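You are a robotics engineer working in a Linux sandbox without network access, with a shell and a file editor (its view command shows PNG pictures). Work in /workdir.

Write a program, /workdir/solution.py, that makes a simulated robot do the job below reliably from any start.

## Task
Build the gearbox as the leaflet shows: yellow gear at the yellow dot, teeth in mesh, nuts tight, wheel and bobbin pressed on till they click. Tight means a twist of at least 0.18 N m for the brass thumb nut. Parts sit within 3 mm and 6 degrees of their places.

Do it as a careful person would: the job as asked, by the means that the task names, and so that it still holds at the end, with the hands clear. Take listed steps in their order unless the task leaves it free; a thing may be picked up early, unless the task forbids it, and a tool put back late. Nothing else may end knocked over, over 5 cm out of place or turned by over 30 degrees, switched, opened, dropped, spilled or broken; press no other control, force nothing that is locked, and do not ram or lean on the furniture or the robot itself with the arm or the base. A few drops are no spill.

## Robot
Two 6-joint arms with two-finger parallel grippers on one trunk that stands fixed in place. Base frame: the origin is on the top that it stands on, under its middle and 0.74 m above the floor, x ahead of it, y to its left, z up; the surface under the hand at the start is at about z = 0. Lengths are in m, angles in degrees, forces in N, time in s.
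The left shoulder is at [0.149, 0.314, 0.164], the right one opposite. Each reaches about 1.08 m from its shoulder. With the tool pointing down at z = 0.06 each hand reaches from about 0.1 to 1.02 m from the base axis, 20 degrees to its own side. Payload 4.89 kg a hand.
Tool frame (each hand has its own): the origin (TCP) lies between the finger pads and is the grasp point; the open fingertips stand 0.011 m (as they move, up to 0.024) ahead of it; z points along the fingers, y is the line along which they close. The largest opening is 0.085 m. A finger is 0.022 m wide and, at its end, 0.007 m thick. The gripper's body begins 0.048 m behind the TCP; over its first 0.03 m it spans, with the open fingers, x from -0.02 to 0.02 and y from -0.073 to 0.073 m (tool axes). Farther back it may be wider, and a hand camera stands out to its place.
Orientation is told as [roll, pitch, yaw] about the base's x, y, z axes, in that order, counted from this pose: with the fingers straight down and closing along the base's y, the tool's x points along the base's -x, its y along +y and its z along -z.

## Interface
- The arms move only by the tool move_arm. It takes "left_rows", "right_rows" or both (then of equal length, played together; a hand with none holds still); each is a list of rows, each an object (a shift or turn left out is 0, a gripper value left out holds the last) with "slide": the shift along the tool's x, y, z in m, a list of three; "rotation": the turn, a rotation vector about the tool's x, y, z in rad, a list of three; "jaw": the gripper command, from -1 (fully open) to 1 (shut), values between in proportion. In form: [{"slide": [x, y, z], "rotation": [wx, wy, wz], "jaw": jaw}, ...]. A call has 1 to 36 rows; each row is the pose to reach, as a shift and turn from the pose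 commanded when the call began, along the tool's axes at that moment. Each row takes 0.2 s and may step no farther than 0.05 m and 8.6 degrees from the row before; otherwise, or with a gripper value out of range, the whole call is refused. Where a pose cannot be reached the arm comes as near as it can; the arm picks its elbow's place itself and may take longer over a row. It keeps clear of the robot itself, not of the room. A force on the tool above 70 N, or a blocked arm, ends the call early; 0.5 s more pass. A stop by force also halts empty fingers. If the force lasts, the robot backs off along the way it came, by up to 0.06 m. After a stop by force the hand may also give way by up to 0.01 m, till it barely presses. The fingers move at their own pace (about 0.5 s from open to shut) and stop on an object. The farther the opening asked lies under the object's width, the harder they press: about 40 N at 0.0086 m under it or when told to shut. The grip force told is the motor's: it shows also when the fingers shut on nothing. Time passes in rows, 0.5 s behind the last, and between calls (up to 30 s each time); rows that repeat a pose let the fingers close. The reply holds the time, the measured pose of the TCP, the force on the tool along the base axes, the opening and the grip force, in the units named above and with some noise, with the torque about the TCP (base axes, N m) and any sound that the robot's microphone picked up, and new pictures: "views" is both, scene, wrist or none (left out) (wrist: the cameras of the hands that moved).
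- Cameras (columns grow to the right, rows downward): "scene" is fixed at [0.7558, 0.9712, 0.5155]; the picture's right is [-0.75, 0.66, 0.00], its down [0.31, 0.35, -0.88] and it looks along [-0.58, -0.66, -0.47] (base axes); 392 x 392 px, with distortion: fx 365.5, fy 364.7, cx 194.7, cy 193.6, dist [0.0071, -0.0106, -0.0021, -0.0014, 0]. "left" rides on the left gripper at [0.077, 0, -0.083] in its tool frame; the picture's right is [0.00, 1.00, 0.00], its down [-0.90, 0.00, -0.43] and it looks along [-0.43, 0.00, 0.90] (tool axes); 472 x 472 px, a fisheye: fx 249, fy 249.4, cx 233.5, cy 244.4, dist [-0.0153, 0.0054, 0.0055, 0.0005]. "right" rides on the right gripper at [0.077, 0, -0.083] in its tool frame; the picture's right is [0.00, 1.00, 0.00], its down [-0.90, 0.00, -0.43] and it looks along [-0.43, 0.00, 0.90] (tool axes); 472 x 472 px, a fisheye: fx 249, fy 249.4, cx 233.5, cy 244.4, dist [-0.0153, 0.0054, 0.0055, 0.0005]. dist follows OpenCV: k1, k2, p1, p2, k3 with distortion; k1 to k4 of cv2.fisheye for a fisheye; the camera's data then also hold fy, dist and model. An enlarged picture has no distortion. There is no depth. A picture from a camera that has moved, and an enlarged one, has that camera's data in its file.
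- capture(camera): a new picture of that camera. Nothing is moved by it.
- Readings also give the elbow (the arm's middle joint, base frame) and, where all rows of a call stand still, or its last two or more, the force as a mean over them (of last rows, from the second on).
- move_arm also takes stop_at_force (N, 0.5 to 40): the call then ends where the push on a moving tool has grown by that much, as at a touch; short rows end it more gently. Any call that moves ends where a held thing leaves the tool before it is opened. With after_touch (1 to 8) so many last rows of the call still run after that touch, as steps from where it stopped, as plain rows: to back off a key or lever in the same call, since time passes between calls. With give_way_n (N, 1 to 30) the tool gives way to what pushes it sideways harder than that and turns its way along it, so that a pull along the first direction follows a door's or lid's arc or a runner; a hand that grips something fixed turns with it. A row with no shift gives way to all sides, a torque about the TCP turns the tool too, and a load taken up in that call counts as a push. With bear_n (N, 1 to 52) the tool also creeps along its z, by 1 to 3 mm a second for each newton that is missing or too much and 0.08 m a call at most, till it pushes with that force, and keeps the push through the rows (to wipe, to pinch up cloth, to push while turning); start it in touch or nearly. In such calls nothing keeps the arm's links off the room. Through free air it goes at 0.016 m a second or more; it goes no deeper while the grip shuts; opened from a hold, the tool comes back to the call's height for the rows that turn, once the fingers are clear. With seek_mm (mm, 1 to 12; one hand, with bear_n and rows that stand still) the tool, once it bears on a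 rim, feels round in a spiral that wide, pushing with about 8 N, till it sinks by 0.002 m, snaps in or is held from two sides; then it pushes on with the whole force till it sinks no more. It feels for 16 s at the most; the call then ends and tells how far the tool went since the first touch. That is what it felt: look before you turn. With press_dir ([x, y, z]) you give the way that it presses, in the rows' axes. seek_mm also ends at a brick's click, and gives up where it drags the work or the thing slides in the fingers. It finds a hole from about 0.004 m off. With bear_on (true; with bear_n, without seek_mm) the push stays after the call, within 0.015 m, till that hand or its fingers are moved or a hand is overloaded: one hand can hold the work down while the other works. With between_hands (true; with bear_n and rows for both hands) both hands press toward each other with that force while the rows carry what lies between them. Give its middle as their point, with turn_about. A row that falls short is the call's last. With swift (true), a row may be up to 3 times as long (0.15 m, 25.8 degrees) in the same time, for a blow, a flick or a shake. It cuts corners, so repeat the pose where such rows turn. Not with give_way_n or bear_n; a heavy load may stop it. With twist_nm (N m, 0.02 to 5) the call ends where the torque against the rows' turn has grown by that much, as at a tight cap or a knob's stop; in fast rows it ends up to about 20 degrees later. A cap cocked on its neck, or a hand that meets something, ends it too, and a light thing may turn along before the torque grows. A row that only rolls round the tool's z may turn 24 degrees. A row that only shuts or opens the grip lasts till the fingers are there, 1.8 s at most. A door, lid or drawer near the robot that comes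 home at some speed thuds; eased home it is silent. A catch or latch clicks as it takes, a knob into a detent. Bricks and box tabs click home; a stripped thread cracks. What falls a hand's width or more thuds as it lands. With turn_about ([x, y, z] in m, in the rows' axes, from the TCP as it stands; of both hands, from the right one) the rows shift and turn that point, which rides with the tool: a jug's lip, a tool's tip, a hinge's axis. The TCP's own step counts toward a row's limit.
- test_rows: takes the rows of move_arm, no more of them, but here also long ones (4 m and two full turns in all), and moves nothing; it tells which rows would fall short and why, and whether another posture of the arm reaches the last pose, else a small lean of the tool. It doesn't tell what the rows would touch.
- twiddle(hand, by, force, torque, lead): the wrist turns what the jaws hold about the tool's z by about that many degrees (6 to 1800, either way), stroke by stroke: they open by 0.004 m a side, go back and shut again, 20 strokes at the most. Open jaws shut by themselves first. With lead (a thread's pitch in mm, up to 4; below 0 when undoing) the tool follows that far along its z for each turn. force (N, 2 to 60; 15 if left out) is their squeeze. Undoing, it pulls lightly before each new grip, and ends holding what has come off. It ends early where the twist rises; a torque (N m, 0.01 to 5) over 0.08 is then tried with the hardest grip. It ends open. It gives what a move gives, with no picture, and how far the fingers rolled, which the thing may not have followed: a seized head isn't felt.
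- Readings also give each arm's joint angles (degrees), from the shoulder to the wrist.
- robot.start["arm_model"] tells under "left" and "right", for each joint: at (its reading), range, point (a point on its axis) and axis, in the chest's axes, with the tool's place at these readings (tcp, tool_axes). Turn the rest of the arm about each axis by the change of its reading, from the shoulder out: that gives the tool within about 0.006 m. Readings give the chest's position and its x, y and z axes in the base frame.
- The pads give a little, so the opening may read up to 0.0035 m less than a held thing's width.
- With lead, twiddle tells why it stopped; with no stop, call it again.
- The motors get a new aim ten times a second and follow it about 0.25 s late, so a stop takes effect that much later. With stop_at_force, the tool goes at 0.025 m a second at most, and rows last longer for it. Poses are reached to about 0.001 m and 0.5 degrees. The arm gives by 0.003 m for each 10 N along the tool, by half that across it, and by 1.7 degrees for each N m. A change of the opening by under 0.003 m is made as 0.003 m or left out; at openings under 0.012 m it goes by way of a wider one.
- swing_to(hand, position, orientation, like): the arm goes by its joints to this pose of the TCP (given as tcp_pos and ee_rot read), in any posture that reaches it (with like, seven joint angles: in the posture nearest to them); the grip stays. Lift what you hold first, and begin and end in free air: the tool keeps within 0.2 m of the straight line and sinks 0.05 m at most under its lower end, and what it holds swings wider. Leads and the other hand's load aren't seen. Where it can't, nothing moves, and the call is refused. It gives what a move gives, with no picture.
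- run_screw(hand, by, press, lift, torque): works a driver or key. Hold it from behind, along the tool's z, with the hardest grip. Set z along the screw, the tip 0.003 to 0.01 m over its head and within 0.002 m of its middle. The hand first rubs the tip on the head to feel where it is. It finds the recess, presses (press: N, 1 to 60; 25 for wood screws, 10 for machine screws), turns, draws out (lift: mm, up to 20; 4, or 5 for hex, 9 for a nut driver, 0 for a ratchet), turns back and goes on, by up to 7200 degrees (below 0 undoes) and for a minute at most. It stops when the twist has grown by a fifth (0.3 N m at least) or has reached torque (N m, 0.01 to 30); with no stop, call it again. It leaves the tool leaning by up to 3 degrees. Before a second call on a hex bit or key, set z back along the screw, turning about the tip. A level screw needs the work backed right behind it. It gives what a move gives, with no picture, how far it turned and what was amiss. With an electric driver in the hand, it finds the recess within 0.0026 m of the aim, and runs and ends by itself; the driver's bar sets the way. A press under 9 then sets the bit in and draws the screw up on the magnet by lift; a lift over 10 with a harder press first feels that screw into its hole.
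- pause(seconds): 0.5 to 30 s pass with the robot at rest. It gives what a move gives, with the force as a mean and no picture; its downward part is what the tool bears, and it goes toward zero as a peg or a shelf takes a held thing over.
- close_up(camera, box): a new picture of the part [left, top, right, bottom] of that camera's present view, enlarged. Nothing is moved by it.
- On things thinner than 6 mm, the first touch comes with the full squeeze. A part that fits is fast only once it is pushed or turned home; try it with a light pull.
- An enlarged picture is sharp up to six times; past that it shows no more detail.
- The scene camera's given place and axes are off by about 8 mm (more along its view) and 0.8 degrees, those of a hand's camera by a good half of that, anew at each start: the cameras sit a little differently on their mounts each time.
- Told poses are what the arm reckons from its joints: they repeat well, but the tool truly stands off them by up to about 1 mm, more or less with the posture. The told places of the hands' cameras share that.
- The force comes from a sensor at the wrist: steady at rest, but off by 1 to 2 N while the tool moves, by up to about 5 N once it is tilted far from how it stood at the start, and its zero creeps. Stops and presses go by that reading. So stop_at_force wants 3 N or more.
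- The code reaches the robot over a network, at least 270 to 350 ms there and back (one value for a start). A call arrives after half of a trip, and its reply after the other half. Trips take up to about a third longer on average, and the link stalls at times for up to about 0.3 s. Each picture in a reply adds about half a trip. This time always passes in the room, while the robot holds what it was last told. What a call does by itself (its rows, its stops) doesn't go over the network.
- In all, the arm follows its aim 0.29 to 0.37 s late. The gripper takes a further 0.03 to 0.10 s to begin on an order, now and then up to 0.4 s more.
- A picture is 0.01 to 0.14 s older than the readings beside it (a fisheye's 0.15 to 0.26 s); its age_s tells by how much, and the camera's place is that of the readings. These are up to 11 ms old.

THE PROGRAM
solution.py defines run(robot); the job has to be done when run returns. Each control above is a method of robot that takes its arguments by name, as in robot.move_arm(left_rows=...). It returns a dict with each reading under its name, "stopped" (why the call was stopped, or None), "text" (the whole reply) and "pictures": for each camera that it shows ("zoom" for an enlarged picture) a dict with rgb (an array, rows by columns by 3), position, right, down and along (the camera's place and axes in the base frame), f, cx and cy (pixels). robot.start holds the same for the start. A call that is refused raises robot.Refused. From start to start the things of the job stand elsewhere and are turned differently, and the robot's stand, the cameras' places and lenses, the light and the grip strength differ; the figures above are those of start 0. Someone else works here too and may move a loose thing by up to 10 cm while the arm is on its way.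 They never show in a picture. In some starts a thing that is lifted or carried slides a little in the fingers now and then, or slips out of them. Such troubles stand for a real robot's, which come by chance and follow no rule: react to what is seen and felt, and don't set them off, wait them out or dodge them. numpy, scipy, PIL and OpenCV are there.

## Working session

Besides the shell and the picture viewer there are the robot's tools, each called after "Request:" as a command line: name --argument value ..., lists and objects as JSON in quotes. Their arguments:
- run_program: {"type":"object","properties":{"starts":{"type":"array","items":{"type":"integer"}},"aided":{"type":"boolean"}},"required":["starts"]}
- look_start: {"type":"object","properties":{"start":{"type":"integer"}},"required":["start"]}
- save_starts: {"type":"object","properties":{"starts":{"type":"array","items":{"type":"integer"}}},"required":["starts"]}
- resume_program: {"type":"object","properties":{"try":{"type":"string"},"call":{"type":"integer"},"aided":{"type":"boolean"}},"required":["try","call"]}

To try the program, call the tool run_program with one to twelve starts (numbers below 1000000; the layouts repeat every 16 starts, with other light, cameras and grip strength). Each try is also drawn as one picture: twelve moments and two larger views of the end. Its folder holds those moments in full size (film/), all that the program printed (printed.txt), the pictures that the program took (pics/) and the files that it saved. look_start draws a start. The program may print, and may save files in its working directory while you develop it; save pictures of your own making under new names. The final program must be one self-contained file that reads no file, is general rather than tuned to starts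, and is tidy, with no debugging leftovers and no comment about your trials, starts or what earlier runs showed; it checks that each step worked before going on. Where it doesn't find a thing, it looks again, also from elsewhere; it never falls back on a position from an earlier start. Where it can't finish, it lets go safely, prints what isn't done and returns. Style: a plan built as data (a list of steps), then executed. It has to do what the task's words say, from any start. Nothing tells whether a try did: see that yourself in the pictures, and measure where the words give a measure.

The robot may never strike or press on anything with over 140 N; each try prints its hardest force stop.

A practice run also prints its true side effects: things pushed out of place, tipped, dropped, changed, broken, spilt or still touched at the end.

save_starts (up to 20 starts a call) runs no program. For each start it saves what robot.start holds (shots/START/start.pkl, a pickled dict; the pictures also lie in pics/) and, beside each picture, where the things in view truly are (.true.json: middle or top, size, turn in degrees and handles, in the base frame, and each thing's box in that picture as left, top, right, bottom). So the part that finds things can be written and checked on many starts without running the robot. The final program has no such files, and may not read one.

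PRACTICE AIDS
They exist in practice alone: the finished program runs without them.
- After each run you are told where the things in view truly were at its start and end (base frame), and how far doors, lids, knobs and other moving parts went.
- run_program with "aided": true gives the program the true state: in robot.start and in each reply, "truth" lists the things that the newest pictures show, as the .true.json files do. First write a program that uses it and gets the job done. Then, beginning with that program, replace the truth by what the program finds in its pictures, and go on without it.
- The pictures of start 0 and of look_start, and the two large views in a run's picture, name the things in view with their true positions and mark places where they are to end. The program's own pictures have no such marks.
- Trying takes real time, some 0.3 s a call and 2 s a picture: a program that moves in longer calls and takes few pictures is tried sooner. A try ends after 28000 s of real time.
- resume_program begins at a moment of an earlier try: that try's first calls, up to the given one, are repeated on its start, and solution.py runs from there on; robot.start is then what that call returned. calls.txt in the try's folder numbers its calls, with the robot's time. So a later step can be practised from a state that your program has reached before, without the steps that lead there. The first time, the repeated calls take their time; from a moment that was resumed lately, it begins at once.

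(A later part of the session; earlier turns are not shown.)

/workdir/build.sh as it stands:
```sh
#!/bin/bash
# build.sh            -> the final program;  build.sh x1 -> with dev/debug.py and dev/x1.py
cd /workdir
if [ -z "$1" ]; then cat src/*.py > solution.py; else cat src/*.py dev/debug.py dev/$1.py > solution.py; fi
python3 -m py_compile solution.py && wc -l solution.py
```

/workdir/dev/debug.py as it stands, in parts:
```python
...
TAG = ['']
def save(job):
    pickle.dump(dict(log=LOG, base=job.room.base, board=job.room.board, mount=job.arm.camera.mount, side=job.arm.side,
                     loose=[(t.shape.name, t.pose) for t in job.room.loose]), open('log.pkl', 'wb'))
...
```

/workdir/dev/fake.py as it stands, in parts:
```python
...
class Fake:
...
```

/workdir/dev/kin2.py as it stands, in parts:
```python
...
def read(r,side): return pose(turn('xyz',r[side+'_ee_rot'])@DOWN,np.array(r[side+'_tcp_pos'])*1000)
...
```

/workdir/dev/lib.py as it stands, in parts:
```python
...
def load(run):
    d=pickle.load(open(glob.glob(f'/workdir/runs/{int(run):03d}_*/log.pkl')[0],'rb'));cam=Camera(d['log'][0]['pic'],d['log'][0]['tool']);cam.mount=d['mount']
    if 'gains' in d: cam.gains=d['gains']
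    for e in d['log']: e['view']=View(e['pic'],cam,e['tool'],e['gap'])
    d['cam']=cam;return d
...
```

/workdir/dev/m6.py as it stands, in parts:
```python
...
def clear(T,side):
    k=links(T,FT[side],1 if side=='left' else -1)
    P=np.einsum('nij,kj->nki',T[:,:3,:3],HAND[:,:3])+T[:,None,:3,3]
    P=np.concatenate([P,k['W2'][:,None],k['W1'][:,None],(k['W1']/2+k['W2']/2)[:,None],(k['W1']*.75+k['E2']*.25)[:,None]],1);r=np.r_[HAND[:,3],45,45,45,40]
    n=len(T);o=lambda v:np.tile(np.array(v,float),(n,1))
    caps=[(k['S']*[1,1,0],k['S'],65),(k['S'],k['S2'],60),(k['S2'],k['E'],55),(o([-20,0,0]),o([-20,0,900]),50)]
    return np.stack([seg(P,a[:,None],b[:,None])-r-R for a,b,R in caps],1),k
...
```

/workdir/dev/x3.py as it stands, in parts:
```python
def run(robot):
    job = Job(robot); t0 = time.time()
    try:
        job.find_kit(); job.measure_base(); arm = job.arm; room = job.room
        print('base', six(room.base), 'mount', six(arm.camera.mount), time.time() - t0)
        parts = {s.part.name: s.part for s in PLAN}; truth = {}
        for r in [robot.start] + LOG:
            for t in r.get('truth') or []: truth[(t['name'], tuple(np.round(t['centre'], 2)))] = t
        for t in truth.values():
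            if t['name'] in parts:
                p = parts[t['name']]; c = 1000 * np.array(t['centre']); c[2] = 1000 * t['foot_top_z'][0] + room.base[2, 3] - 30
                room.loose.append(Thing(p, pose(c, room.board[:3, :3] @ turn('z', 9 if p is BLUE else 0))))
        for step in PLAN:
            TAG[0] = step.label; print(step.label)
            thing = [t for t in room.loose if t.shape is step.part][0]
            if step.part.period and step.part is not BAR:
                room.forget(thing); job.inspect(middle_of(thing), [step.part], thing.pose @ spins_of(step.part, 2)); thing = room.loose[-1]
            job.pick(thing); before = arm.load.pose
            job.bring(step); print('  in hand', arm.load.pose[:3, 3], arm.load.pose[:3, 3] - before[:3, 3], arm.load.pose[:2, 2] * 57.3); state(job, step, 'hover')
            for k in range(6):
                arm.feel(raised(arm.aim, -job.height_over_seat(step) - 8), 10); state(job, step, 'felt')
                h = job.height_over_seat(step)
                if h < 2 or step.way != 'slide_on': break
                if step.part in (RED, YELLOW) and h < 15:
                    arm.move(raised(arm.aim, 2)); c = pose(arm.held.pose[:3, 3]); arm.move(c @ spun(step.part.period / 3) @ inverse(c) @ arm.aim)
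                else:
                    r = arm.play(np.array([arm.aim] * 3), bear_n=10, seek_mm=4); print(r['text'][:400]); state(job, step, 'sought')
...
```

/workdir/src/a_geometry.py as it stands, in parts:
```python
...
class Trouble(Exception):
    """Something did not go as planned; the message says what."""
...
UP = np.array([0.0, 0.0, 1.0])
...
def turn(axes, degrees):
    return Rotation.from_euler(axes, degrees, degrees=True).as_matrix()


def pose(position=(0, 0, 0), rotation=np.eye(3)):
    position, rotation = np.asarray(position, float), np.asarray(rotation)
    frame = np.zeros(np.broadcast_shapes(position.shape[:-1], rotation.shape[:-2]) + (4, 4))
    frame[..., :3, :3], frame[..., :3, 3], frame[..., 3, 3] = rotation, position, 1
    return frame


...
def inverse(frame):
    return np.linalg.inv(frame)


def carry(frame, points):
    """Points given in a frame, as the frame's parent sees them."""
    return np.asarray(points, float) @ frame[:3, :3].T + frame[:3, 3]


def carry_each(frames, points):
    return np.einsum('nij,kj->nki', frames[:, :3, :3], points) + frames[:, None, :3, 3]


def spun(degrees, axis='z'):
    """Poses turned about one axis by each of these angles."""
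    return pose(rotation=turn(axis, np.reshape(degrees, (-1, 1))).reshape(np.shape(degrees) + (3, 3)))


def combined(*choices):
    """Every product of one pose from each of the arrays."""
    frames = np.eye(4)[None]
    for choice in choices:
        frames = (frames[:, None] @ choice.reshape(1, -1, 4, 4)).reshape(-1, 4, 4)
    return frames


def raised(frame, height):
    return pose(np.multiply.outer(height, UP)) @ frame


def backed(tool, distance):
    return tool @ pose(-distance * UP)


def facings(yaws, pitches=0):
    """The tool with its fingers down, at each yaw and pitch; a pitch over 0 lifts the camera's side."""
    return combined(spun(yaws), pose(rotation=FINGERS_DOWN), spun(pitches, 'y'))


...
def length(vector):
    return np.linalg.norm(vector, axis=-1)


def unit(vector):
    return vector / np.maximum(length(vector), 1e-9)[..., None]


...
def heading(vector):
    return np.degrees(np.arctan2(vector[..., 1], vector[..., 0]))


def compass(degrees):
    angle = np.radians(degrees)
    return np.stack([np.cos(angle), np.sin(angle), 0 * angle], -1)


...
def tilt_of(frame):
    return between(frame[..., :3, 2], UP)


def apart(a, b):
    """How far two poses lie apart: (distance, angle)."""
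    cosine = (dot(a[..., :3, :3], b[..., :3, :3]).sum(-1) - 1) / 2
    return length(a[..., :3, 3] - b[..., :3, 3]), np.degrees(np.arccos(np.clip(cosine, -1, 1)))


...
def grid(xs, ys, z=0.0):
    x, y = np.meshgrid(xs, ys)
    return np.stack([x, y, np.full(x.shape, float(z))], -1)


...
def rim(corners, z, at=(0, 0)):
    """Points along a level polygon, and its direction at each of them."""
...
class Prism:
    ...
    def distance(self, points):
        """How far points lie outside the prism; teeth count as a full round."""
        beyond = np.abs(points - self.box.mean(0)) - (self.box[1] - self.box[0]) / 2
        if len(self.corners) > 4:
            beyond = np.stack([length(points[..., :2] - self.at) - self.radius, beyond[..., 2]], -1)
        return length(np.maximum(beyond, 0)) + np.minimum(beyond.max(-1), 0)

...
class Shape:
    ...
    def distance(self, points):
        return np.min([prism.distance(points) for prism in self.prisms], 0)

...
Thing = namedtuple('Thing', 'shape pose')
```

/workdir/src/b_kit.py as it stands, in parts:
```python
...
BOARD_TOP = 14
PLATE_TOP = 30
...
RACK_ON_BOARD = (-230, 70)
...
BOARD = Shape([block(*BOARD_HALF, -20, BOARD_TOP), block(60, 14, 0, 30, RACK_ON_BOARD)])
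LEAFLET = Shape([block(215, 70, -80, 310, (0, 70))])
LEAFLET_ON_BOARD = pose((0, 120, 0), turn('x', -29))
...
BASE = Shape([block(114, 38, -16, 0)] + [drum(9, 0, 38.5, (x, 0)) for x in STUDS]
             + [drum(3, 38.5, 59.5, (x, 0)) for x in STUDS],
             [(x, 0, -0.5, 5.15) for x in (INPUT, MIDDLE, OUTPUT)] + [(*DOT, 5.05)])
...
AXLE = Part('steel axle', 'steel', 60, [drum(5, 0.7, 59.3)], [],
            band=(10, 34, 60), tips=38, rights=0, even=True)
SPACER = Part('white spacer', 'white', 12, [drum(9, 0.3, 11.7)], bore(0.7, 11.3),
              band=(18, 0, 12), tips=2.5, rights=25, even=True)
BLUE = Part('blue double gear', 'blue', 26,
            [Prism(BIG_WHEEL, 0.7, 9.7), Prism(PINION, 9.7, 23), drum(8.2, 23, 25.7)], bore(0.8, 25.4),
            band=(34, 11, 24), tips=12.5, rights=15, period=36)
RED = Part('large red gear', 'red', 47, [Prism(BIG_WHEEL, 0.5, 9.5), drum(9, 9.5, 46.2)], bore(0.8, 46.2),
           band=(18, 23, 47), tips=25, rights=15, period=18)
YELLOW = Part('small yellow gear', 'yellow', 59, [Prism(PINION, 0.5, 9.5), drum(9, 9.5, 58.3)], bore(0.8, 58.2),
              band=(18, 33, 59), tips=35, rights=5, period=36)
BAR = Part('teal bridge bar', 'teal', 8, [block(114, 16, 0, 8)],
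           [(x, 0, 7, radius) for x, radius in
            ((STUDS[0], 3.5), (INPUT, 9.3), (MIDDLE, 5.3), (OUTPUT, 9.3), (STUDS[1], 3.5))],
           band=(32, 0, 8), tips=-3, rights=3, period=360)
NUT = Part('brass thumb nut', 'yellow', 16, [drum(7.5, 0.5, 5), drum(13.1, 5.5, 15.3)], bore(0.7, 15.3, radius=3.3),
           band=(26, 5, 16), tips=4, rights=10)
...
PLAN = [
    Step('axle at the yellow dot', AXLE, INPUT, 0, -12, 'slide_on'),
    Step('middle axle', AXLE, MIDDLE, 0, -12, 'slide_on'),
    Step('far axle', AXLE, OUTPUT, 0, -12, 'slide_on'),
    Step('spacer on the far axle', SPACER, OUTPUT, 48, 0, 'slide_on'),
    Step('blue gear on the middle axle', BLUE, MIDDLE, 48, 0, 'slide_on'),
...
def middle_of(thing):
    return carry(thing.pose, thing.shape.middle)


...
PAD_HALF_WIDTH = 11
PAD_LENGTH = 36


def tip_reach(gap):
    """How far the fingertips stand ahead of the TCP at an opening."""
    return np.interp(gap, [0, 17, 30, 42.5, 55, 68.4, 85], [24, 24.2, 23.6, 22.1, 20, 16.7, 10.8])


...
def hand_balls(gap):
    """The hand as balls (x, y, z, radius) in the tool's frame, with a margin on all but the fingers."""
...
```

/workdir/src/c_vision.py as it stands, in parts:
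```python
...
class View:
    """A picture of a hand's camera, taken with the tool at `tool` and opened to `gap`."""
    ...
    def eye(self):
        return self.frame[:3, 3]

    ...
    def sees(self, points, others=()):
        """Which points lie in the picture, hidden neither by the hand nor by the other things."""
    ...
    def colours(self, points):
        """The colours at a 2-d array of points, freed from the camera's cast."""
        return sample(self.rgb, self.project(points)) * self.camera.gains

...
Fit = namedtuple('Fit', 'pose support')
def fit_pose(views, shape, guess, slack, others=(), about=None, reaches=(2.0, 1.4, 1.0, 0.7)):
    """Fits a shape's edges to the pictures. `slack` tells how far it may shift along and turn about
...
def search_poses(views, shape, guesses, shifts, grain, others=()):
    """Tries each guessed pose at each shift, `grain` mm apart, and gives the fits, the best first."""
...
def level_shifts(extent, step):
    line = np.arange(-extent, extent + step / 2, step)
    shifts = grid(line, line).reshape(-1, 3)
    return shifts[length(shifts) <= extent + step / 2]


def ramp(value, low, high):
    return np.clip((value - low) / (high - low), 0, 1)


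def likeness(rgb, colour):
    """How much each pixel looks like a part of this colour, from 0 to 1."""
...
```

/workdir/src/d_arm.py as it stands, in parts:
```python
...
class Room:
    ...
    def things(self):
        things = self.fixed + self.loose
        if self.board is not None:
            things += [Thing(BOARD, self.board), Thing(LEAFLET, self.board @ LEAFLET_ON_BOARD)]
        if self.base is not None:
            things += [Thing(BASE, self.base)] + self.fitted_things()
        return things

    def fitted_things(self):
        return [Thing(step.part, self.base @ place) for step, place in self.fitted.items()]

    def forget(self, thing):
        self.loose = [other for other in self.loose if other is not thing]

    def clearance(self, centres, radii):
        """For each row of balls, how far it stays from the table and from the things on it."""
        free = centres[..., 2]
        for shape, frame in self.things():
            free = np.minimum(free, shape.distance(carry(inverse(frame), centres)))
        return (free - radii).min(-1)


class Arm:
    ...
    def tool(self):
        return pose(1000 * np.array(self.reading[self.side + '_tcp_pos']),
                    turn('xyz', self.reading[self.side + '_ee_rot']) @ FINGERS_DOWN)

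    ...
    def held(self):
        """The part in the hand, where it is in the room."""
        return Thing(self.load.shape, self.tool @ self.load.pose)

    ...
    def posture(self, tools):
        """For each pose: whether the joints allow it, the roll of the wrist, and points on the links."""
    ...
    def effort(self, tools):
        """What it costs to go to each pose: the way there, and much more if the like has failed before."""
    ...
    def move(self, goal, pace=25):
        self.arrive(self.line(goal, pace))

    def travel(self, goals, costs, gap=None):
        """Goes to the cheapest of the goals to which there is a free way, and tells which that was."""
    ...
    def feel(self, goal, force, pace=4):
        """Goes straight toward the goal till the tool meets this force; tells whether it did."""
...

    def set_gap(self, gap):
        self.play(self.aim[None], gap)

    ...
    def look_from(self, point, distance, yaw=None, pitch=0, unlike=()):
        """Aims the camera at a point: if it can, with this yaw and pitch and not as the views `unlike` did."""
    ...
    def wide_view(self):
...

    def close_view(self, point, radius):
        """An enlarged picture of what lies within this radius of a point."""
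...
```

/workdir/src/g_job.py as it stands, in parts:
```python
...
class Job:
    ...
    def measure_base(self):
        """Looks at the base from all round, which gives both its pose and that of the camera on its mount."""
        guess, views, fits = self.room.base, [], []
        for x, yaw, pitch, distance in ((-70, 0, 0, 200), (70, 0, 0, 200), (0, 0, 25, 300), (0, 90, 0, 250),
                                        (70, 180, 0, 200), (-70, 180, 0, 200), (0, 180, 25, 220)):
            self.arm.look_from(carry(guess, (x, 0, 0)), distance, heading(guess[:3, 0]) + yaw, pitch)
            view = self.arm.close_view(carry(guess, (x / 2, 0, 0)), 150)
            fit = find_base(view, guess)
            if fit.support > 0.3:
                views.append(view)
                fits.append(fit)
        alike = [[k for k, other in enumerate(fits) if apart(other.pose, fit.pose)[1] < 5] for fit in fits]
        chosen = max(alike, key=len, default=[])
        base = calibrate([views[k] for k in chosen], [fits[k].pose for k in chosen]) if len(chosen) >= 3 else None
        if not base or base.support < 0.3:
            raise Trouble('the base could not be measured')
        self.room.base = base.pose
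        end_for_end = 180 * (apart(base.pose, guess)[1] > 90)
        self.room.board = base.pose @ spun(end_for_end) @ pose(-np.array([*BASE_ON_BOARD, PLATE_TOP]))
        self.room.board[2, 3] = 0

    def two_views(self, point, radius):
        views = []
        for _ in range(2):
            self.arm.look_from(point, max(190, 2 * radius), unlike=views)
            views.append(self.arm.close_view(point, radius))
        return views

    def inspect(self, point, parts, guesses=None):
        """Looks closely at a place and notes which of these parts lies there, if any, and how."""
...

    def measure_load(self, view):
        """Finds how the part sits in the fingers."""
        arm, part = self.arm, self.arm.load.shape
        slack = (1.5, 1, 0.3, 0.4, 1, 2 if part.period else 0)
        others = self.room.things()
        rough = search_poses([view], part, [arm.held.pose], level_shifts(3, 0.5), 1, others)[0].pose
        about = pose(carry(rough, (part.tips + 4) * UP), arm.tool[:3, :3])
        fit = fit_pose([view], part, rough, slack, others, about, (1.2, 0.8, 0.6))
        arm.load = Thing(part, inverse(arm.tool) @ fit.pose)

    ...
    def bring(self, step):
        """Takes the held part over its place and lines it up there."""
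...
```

View /workdir/pics/a.png

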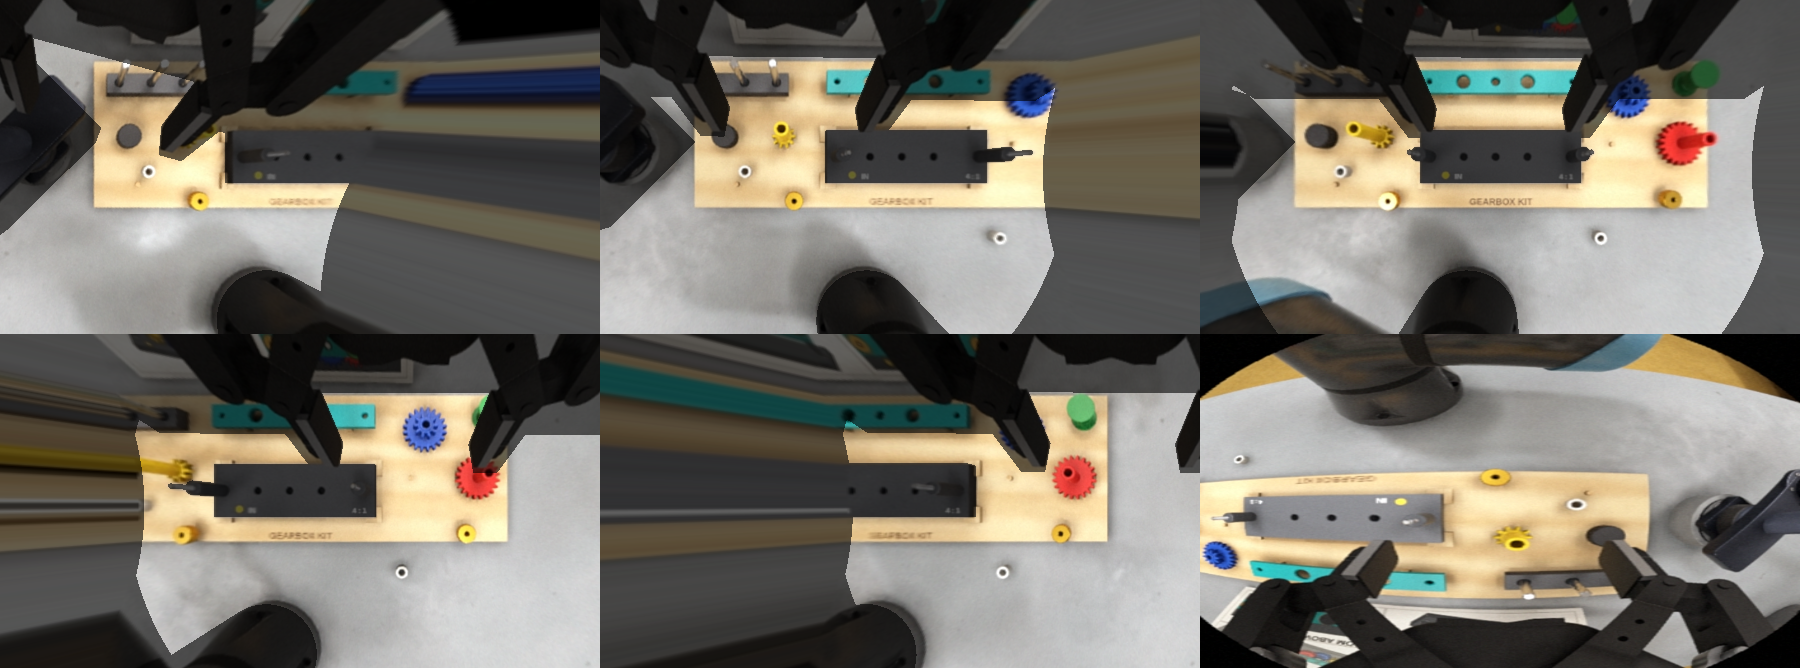

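```bash
cd /workdir && cat > src/e_find.py <<'EOF'

# ------------------------------------------------------------------------------- finding parts

def find_base(view, guess):
    """The base's pose in one picture, near the guess and either way round."""
    guesses = combined(guess, spun([0, 180]), spun(np.arange(-4.5, 4.6, 1.5)))
    rough = search_poses([view], BASE, guesses, level_shifts(24, 1.5), 3)[0]
    return fit_pose([view], BASE, rough.pose, (5, 5, 5, 0, 0, 2), reaches=(3, 2, 1.2, 0.8))


class Overview:
    """Wide pictures of the board and the table round it, redrawn as seen from straight above."""

    CELL = 2.0

    def __init__(self, views, room):
        self.points = carry(room.board, grid(np.arange(-520, 520, self.CELL), np.arange(-420, 260, self.CELL)))
        ground = room.ground(self.points)
        self.points[..., 2] = ground + 8
        self.weights = [view.sees(self.points.reshape(-1, 3), room.things()).reshape(ground.shape)
                        * unit(view.eye - self.points)[..., 2] ** 8 for view in views]
        table = np.vstack([view.colours(self.points)[(weight > 0.2) & (ground < BOARD_TOP / 2)]
                           for view, weight in zip(views, self.weights)])
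        grey = np.median(unit(table + 1), 0)
        views[0].camera.gains *= grey.mean() / grey
        self.maps = [view.colours(self.points) for view in views]
        self.steps = cv2.morphologyEx(ground.astype(np.float32), cv2.MORPH_GRADIENT, np.ones((5, 5))) > 1

    def marks(self, rgb, colour):
        """How much each cell of one map stands out as a part of this colour."""
        like = likeness(rgb, colour)
        if colour not in ('white', 'steel', 'black'):
            return like
        shade = np.clip(rgb[..., 2], 0, 255).astype(np.uint8)
        contrast = np.log((shade + 12.0) / (cv2.medianBlur(shade, 31) + 12.0))
        if colour == 'black':
            return like * ramp(-contrast, 0.3, 0.6)
        return like * ramp(np.abs(contrast), 0.06, 0.3) * np.where(self.steps, 0.3, 1)

    def places(self, colour, count):
        """The likeliest places for a part of this colour, the best first."""
        def blurred(image):
            return cv2.GaussianBlur(image.astype(np.float32), (0, 0), 6 / self.CELL)

        salience = (sum(blurred(self.marks(rgb, colour) * weight) for rgb, weight in zip(self.maps, self.weights))
                    / (sum(blurred(weight) for weight in self.weights) + 0.1))
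        places = []
        while len(places) < count and salience.max() > 0.08:
            labels = cv2.connectedComponents((salience > 0.5 * salience.max()).astype(np.uint8))[1]
            patch = labels == labels.flat[salience.argmax()]
            places.append(np.average(self.points[patch], 0, salience[patch]))
            salience[cv2.dilate(patch.astype(np.uint8), np.ones((11, 11))) > 0] = 0
        return places


def spins_of(part, pace):
    """The turns about its axis that make a part look different, `pace` mm apart at its rim."""
    return spun(np.linspace(0, part.period, 1 + int(np.radians(part.period) * part.extent / pace), endpoint=False))


def standing_ways(part):
    """The ways in which a part may stand on an end."""
    return combined(spun([0] if part.even or part is BAR else [0, 180], 'y'), spins_of(part, 2.5))


def lying_ways(part):
    """The ways in which a part may lean or lie."""
    if part is BAR:
        return combined(spins_of(part, 5), np.r_[spun([-6, 6], 'y'), spun([-20, 20], 'x')])
    tilts = np.arange(15, 91 if part.even else 136, 15)
    leans = [combined(spun(np.arange(0, 360, 30 if tilt < 30 else 15)), spun(tilt, 'y')) for tilt in tilts]
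    return combined(np.concatenate(leans), spins_of(part, 5))


def resting(part, turns, place):
    """The poses of a part so turned, with its middle over `place` and its lowest point at that height."""
    frames = pose(place) @ turns @ pose(-part.middle)
    return raised(frames, place[..., 2] + 0.4 - carry_each(frames, part.vertices)[..., 2].min(1))


def colour_share(views, part, frame):
    """How much of the part at this pose has the part's colour in the pictures."""
    inner = np.vstack([0.7 * prism.vertices + 0.3 * prism.box.mean(0) for prism in part.prisms])
    return float(np.mean([likeness(view.colours(carry(frame, inner)[None]), part.colour) for view in views]))


def recognise(views, part, turns, place, room):
    """The best pose of a part that lies near a place, turned in about one of these ways."""
    others = room.things()
    heights = np.arange(-min(15, place[2] + 2), 15.1, 2.5)
    shifts = (level_shifts(12, 2)[:, None] + np.outer(heights, UP)).reshape(-1, 3)
    slack = (3, 3, 3, 8, 8, 4 if part.period else 0)
    best = Fit(None, 0.0)
    for rough in search_poses(views, part, resting(part, turns, place), shifts, 2.2, others)[:8]:
        fit = fit_pose(views, part, rough.pose, slack, others, rough.pose @ pose(part.middle), (3, 2, 1.4, 1, 0.7))
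        sunk = part is not AXLE and room.clearance(carry(fit.pose, part.vertices), 0) < -3
        support = fit.support * ramp(colour_share(views, part, fit.pose), 0.05, 0.3)
        if support > best.support and not sunk:
            best = Fit(fit.pose, support)
    return best


def levelled(views, part, fit, room):
    """The pose of a part as standing exactly on an end, if the pictures bear that out; else as it was fitted."""
    flipped = pose(part.height * UP, turn('x', 180)) if tilt_of(fit.pose) > 90 else np.eye(4)
    frame = fit.pose @ flipped
    level = min(room.board[2, 3] + np.array(LEVELS), key=lambda z: abs(z - frame[2, 3]))
    if tilt_of(frame) < 12 and abs(level - frame[2, 3]) < 2.5:
        upright = pose([*carry(frame, part.middle)[:2], level], turn('z', heading(frame[:3, 0])))
        level_fit = fit_pose(views, part, upright @ flipped, (1, 1, 0, 0, 0, 2 if part.period else 0), room.things())
        if level_fit.support > 0.85 * fit.support:
            frame = level_fit.pose @ flipped
    return frame if part.even else frame @ flipped
EOF
cat > src/f_grip.py <<'EOF'

# --------------------------------------------------------------------------------------- grips
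# A grip is a pose of the tool in the part's frame.

def opening_for(part):
    return part.width + 13


def grip_yaws(part):
    return np.arange(0, 360, min(part.period or 15, 180))


def straight_grips(thing):
    """The grips along a part's axis from above, with which it is fitted, and their costs."""
    part = thing.shape
    grips = pose((part.tips + tip_reach(part.width)) * UP) @ facings(grip_yaws(part))
    # Fingers that close level do not have to lift or press the part to centre it.
    return grips, 300 * np.abs((thing.pose @ grips)[:, 2, 1])


def ways_down(part, loads):
    """For each pose of a part in the tool's frame and each pitch of the tool: what it costs to
    put the part down so, and how far above the table it has to be let go."""
    tools = facings(0, PITCHES)
    hand = hand_balls(part.width)
    hand_low = (carry_each(tools, hand[:, :3])[..., 2] - hand[:, 3]).min(1)
    frames = combined(tools, loads)
    part_low = (frames[:, 2, :3] @ part.vertices.T).min(1) + frames[:, 2, 3]
    fall = np.maximum(part_low.reshape(len(tools), -1) - hand_low[:, None] + 1.2, 0).T
    lean = tilt_of(frames).reshape(len(tools), -1).T
    if part.even:
        lean = np.minimum(lean, 180 - lean)
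    cost = np.select([lean < part.rights + 3, (np.abs(lean - 90) < 4) & (part is NUT)], [lean, 200], np.inf)
    return np.where(fall < 6, cost + 12 * fall + np.abs(PITCHES) / 4, np.inf), fall


def slanted_grips(thing):
    """The grips at any slant to a part's axis, by which it can be stood up elsewhere, and their costs."""
    part, frame = thing
    _, low, high = part.band
    yaws = grip_yaws(part)
    if 6 < tilt_of(frame) < 174:
        yaws = heading(np.cross(UP, frame[:3, 2]) @ frame[:3, :3]) + np.array([90, -90])
    tip = tip_reach(part.width)
    slants = facings(yaws, np.arange(-180, 180, 5))
    slants = slants[tilt_of(frame @ slants) > 115]
    offsets = pose([(x, 0, depth - tip) for x in (-6, -3, 0, 3, 6) for depth in (0, 1.5, 3, 5, 7, 10)])
    heights = np.linspace(low, high, 3 if high - low < 20 else 5)[1:-1]
    grips = combined(pose(np.outer(heights, UP)), slants, offsets)
    x, _, z = np.moveaxis(carry_each(inverse(grips), np.outer(np.arange(low + 0.25, high, 0.5), UP)), -1, 0)
    hold = ((np.abs(x) < PAD_HALF_WIDTH - 0.5) & (z < tip - 0.5) & (z > tip - PAD_LENGTH)).sum(1) / 2
    hand = hand_balls(part.width)
    lowest = (carry_each(frame @ grips, hand[:, :3])[..., 2] - hand[:, 3]).min(1)
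    useful = (hold > 3.5) & (lowest > carry(frame, part.vertices)[:, 2].min())
    grips, hold = grips[useful], hold[useful]
    after = 2 * (180 - tilt_of(grips)) if part is AXLE else ways_down(part, inverse(grips))[0].min(1)
    return grips, after + 900 / hold
EOF
python3 - <<'EOF'
p='src/b_kit.py';s=open(p).read()
s=s.replace("LEAFLET = Shape","LEVELS = (0, BOARD_TOP, 18, 26, PLATE_TOP)  # table, board, floor of the rack, rest of the bar, plate\nLEAFLET = Shape")
s=s.replace("PAD_LENGTH = 36\n","PAD_LENGTH = 36\nPITCHES = np.arange(-60, 71, 5)\n")
open(p,'w').write(s)
p='src/d_arm.py';s=open(p).read()
s=s.replace('''        free = centres[..., 2]
        for shape''','''        free = centres[..., 2] - (0 if self.board is None else self.board[2, 3])
        for shape''')
s=s.replace('''    def clearance(self, centres, radii):''','''    def ground(self, points):
        """The height of the top on which a thing at each of these places would lie."""
        heights = np.full(points.shape[:-1], self.board[2, 3])
        for shape, frame in [Thing(BOARD, self.board), Thing(BASE, self.base)] + self.fitted_things():
            local = carry(inverse(frame), points)
            for prism in (prism for prism in shape.prisms if prism.radius > 15):
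                local[..., 2] = prism.box[:, 2].mean()
                heights = np.maximum(heights, np.where(prism.distance(local) < 0, frame[2, 3] + prism.high, -np.inf))
        return heights

    def clearance(self, centres, radii):''')
open(p,'w').write(s)

p='src/g_job.py';s=open(p).read()
s=s.replace("        self.room.board[2, 3] = 0\n","")
old=s[s.index("    def two_views"):s.index("    def measure_load")]
s=s.replace(old,'''    def inspect(self, place, parts):
        """Looks closely at a place from two sides, and notes which of these parts lies there, if any, and how."""
        place = np.array([*place[:2], self.room.ground(place)])
        radius = max(part.extent for part in parts) + 20
        middle = place + min(max(part.height for part in parts) / 2, 20) * UP
        views = []
        for _ in range(2):
            self.arm.look_from(middle, max(190, 1.8 * radius), unlike=views)
            views.append(self.arm.close_view(middle, radius))
        best, found = Fit(None, 0.3), None
        for ways in (standing_ways, lying_ways):
            for part in parts:
                fit = recognise(views, part, ways(part), place, self.room)
                if fit.support > best.support:
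                    best, found = fit, Thing(part, levelled(views, part, fit, self.room))
            if best.support > 0.5 and abs(found.pose[2, 2]) > 0.9999:
                break
        if found:
            self.room.loose.append(found)

    def missing(self, part):
        """How many parts of a kind are still needed and not known to lie anywhere."""
        needed = sum(step.part is part and step not in self.room.fitted for step in PLAN)
        return needed - sum(thing.shape is part for thing in self.room.loose)

    def overview(self, y, yaw):
        views = []
        for x in (-330, -165, 0, 165, 330):
            self.arm.look_from(carry(self.room.board, (x, y, 0)), 300, heading(self.room.board[:3, 0]) + yaw, 25)
            views.append(self.arm.wide_view())
        return Overview(views, self.room)

    def take_stock(self, y, yaw):
        """Looks over the table from along the line y of the board, then closely at what may be missing parts."""
        overview = self.overview(y, yaw)
        for colour in dict.fromkeys(step.part.colour for step in PLAN):
            parts = list(dict.fromkeys(step.part for step in PLAN if step.part.colour == colour))
            places = overview.places(colour, sum(map(self.missing, parts)) + 3)
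            if AXLE in parts:
                places = [carry(self.room.board, (RACK_ON_BOARD[0] + x, RACK_ON_BOARD[1], 0)) for x in (45, 0, -45)] + places
            for place in places:
                wanted = [part for part in parts if self.missing(part) > 0]
                if wanted and all(length((middle_of(thing) - place)[:2]) > 14 for thing in self.room.loose):
                    self.inspect(place, wanted)

    # Handling parts

    def choose_grips(self, thing):
        """The grips of a thing that the hand can take, with their costs and the poses from which they begin."""
        arm, part = self.arm, thing.shape
        for kind in (straight_grips, slanted_grips):
            grips, costs = kind(thing)
            tools = thing.pose @ grips
            costs = np.where(arm.posture(tools)[0], costs + arm.effort(tools) / 4, np.inf)
            order = np.argsort(costs)[:min(np.isfinite(costs).sum(), 1500)]
            grips, costs, tools = grips[order], costs[order], tools[order]
            depth = tip_reach(part.width) - carry_each(inverse(grips), part.vertices)[..., 2].min(1)
            hovers = tools @ pose(np.outer(-depth - 18, UP))
            free = np.min([arm.clearance(tools, part.width + 5), arm.clearance(tools, opening_for(part)),
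                           arm.clearance((tools + hovers) / 2, opening_for(part)),
                           arm.clearance(hovers, opening_for(part)) - 4], 0)
            costs = np.where(free > 0.8, costs + 30 / np.maximum(free, 0.8) + arm.effort(hovers) / 4, np.inf)
            if costs.min(initial=np.inf) < (250 if kind is straight_grips else np.inf):
                return grips, costs, hovers
        raise Trouble(f'the {part.name} lies where the hand cannot take it')

    def pick(self, thing):
        arm, part = self.arm, thing.shape
        grips, costs, hovers = self.choose_grips(thing)
        choice = arm.travel(hovers, costs, opening_for(part))
        self.room.forget(thing)
        view = arm.close_view(middle_of(thing), part.extent + 12)
        fit = fit_pose([view], part, thing.pose, (1, 1, 0, 0, 0, 0), self.room.things(), pose(middle_of(thing)))
        if fit.support < 0.25:
            raise Trouble(f'the {part.name} is no longer where it was seen')
        goal = fit.pose @ grips[choice]
        arm.feel(goal, 6)
        if apart(arm.tool, goal)[0] > 2.5:
            arm.shunned.append(hovers[choice])
            arm.move(hovers[choice])
            raise Trouble(f'the fingers met something on their way to the {part.name}')
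        arm.set_gap(0)
        if not -4.5 < arm.gap - part.width < 2.5:
            raise Trouble(f'the fingers did not close on the {part.name}')
        arm.load = Thing(part, inverse(arm.tool) @ fit.pose)
        arm.move(raised(arm.aim, 25), 8)

    def spare_places(self, part):
        """Bare spots on the table beside the board, where a part can be taken with the straight grip."""
        spots = carry(self.room.board, grid(np.arange(-400, 401, 40), np.arange(-200, 41, 40)).reshape(-1, 3))
        spots = spots[self.room.clearance(spots[:, None] + 200 * UP, 0) > 100]
        probes = (spots[:, None] + 8 * UP + np.r_[[0 * UP], (part.extent + 30) * compass(np.arange(0, 360, 20))])
        spots = spots[self.room.clearance(probes, 0) > 7]
        grips = straight_grips(Thing(part, pose()))[0]
        reached = self.arm.clearance(combined(pose(spots), grips), opening_for(part), laden=False) > 0.8
        return spots[reached.reshape(len(spots), -1).mean(1) > 0.4]

    def set_down(self):
        """Puts the held part on a bare spot, as near to upright as the grip allows, and looks how it lies."""
        arm, part = self.arm, self.arm.load.shape
        costs, falls = (column[0] for column in ways_down(part, arm.load.pose[None]))
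        ways = [way for way in np.argsort(costs)[:4] if np.isfinite(costs[way])]
        spots = self.spare_places(part)
        if not ways or not len(spots):
            raise Trouble(f'the {part.name} cannot be put down')
        choices = list(itertools.product(range(len(spots)), range(0, 360, 30), ways))
        spot, yaw, way = np.array(choices).T
        turns = facings(np.arange(0, 360, 30), PITCHES).reshape(12, -1, 4, 4)[yaw // 30, way] @ arm.load.pose
        turns[:, :3, 3] = 0
        goals = resting(part, turns, spots[spot] + np.outer(falls[way], UP)) @ inverse(arm.load.pose)
        hovers = raised(goals, 25)
        free = np.minimum(arm.clearance(goals, opening_for(part), laden=False), arm.clearance(hovers) - 14)
        away = length(spots - self.room.base[:3, 3])[spot]
        choice = arm.travel(hovers, np.where(free > 0.3, 4 * costs[way] + arm.effort(hovers) + away / 2, np.inf))
        self.measure_load(arm.close_view(middle_of(arm.held), part.extent + 15))
        lowest = carry(arm.held.pose, part.vertices)[:, 2].min() - 0.4
        fall = falls[way[choice]]
        arm.feel(raised(arm.aim, spots[0, 2] - lowest + (fall or -2)), 4)
        place = middle_of(arm.held)
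        arm.load = None
        arm.set_gap(opening_for(part))
        arm.move(raised(backed(arm.aim, part.height), 12), 12)
        self.inspect(place, [part])

    def fetch(self, part):
        """Ends with a part of this kind in the hand, in a grip with which it can be fitted."""
        for _ in range(5):
            stock = [thing for thing in self.room.loose if thing.shape is part]
            if not stock:
                raise Trouble(f'no {part.name} is to be seen')
            self.pick(min(stock, key=lambda thing: length(middle_of(thing) - self.arm.tool[:3, 3])))
            if part is AXLE or tilt_of(self.arm.load.pose) > 177:
                return
            self.set_down()
        raise Trouble(f'the {part.name} would not stand up')

''')
open(p,'w').write(s)
EOF
cat >> dev/debug.py <<'EOF'
_inspect = Job.inspect
def _insp(self, place, parts):
    n = len(self.room.loose); t = time.process_time(); TAG[0] = ('inspect', place, [p.name for p in parts]); _inspect(self, place, parts)
    print(f'  [{CALLS[0]}] inspect', np.round(place), [p.name for p in parts], '->', [(x.shape.name, middle_of(x), round(float(tilt_of(x.pose)), 1)) for x in self.room.loose[n:]], SUP[-4:], round(time.process_time() - t, 1)); SUP.clear()
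Job.inspect = _insp
SUP = []; _rec = recognise
def recognise(*a):
    f = _rec(*a); SUP.append(round(float(f.support), 2)); return f
_ov = Job.overview
def _over(self, *a):
    TAG[0] = 'overview'; return _ov(self, *a)
Job.overview = _over
_pick = Job.pick
def _pk(self, thing):
    TAG[0] = 'pick'; _pick(self, thing); L = self.arm.load.pose
    print(f'  [{CALLS[0]}] picked {thing.shape.name} slant {180 - tilt_of(L):.0f} tool tilt {180 - tilt_of(self.arm.tool):.0f} middle {carry(L, thing.shape.middle)} gap {self.arm.gap:.1f}')
Job.pick = _pk
_ml = Job.measure_load
def _m(self, view):
    b = self.arm.load.pose; r = _ml(self, view); L = self.arm.load.pose
    print(f'  [{CALLS[0]}] in hand: shift {L[:3, 3] - b[:3, 3]} axis {(L[:3, 2] - b[:3, 2]) * 57.3}'); return r
Job.measure_load = _m
EOF
sed -i "s/pickle.dump(dict(log=LOG, base/pickle.dump(dict(log=LOG, gains=job.arm.camera.gains, base/" dev/debug.py
python3 - <<'EOF'
p='/workdir/dev/x3.py';s=open(p).read()
a=s.index("        parts = {s.part.name");b=s.index("        for step in PLAN:")
s=s[:a]+"        job.take_stock(20, 90)\n"+s[b:]
a=s.index("            thing = [t for");b=s.index("            job.bring(step)")
s=s[:a]+"            job.fetch(step.part)\n"+s[b:]
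s=s.replace("print('  in hand', arm.load.pose[:3, 3], arm.load.pose[:3, 3] - before[:3, 3], arm.load.pose[:2, 2] * 57.3); ","")
open(p,'w').write(s)
EOF
./build.sh x3
cat > dev/t8.py <<'EOF'
exec(open('dev/fake.py').read().split("if __name__")[0])
d=pickle.load(open('runs/009_start8/log.pkl','rb'));d2=pickle.load(open('runs/011_start8/log.pkl','rb'))
f=Fake(8);job=Job(f);job.arm=arm=job.arms[1];room=job.room;room.base=d2['base'];room.board=d2['board'];arm.camera.mount=d2['mount']
V=[View(e['pic'],arm.camera,e['tool'],e['gap']) for e in d['log'] if e['tag']=='overview']
t=time.time();o=Overview(V,room);print(time.time()-t,arm.camera.gains)
for c in dict.fromkeys(s.part.colour for s in PLAN):print(c,[tuple(np.round(p[:2]).astype(int).tolist()) for p in o.places(c,6)],round(time.time()-t,1))
for part,c,R in((SPACER,(289,-476,0),np.eye(3)),(NUT,(111,-214,14),np.eye(3)),(NUT,(398,-498,14),turn('x',180)),(SPACER,(400,-600,0),turn('x',90)),(NUT,(400,-600,0),turn('x',90)),(AXLE,(400,-600,0),turn('x',90)),(SPACER,(220,-430,0),np.eye(3)),(YELLOW,(400,-600,0),turn('x',100)),(RED,(400,-600,0),turn('x',122)),(BLUE,(400,-600,0),turn('x',180))):
    th=Thing(part,resting(part,pose(rotation=R)[None],np.array(c,float))[0]);room.loose=[th];t=time.time()
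    try:
        g,costs,h=job.choose_grips(th);i=costs.argmin();L=inverse(g[i]);cs,fl=ways_down(part,L[None]);w=cs[0].argmin()
        print(part.name,len(g),np.isfinite(costs).sum(),round(costs[i]),'slant',round(180-tilt_of(g[i])),'tool',round(180-tilt_of(h[i])),carry(L,part.middle),'down',PITCHES[w],cs[0,w].round(),fl[0,w].round(1),len(job.spare_places(part)),round(time.time()-t,1))
    except Trouble as e:print(e)
EOF
python3 dev/t8.py
```

```text
1377 solution.py
1.906914472579956 [1.   1.   1.01]
steel [(106, -78), (103, 22), (290, -474), (335, -354), (90, 67), (111, -382)] 1.9
white [(106, -78), (103, 22), (290, -474), (335, -354), (90, 67), (111, -382)] 2.0
blue [(462, -351)] 2.0
red [(468, -455)] 2.0
yellow [(167, -137), (398, -500), (111, -216), (149, -109), (196, -247), (178, -703)] 2.0
teal [(346, -206)] 2.0
green [(543, -396), (568, -366)] 2.0
black [(102, -81), (91, 61), (177, -49), (209, -81), (263, -279), (231, -247)] 2.1
white spacer 1067 885 163 slant 10 tool 10 [-6.    0.   21.15] down 10 2.0 0.0 24 1.2
brass thumb nut 1500 1050 164 slant 10 tool 10 [-3.43  0.   19.25] down 10 2.0 0.0 16 2.0
brass thumb nut 288 239 441 slant 135 tool 45 [-4.23 -0.   20.52] down -45 225.0 1.2 16 0.7
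white spacer 468 428 195 slant 95 tool 5 [-3.    0.   22.65] down 60 40.0 0.0 20 0.4
brass thumb nut 1070 985 193 slant 40 tool 50 [ 1.61 -0.   20.7 ] down -30 17.0 0.0 12 0.8
steel axle 764 615 277 slant 30 tool 60 [-0.75  0.   33.21] down -30 8.0 0.0 10 0.6
white spacer 294 171 185 slant 25 tool 25 [-6.   -0.   21.15] down 20 10.0 0.0 25 0.8
small yellow gear 553 522 150 slant 65 tool 35 [12.06  0.   25.38] down -60 20.0 0.0 9 0.7
large red gear 403 386 155 slant 60 tool 62 [ 7.76  0.   21.9 ] down -55 19.0 0.0 9 0.7
the blue double gear lies where the hand cannot take it
```

```bash
cd /workdir && cat > dev/t9.py <<'EOF'
exec(open('dev/t8.py').read().split("t=time.time();o=")[0])
o=Overview(V,room)
bl=lambda i:cv2.GaussianBlur(i.astype('f4'),(0,0),3)
W=sum(o.weights)+1e-3
avg=sum(m*w[...,None] for m,w in zip(o.maps,o.weights))/W[...,None]
ims=[np.clip(avg,0,255)[::-1,:,::-1].astype('u1')]
for c in('white','black','yellow'):
    s=sum(bl(o.marks(r,c)*w) for r,w in zip(o.maps,o.weights))/(sum(bl(w) for w in o.weights)+.1)
    ims.append(cv2.cvtColor(np.clip(s*500,0,255).astype('u1')[::-1],cv2.COLOR_GRAY2BGR))
cv2.imwrite('pics/a.png',cv2.resize(np.vstack([np.hstack(ims[:2]),np.hstack(ims[2:])]),None,fx=1.5,fy=1.5))
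EOF
rm -f pics/a.png; python3 dev/t9.py
```

```text
(no output)
```

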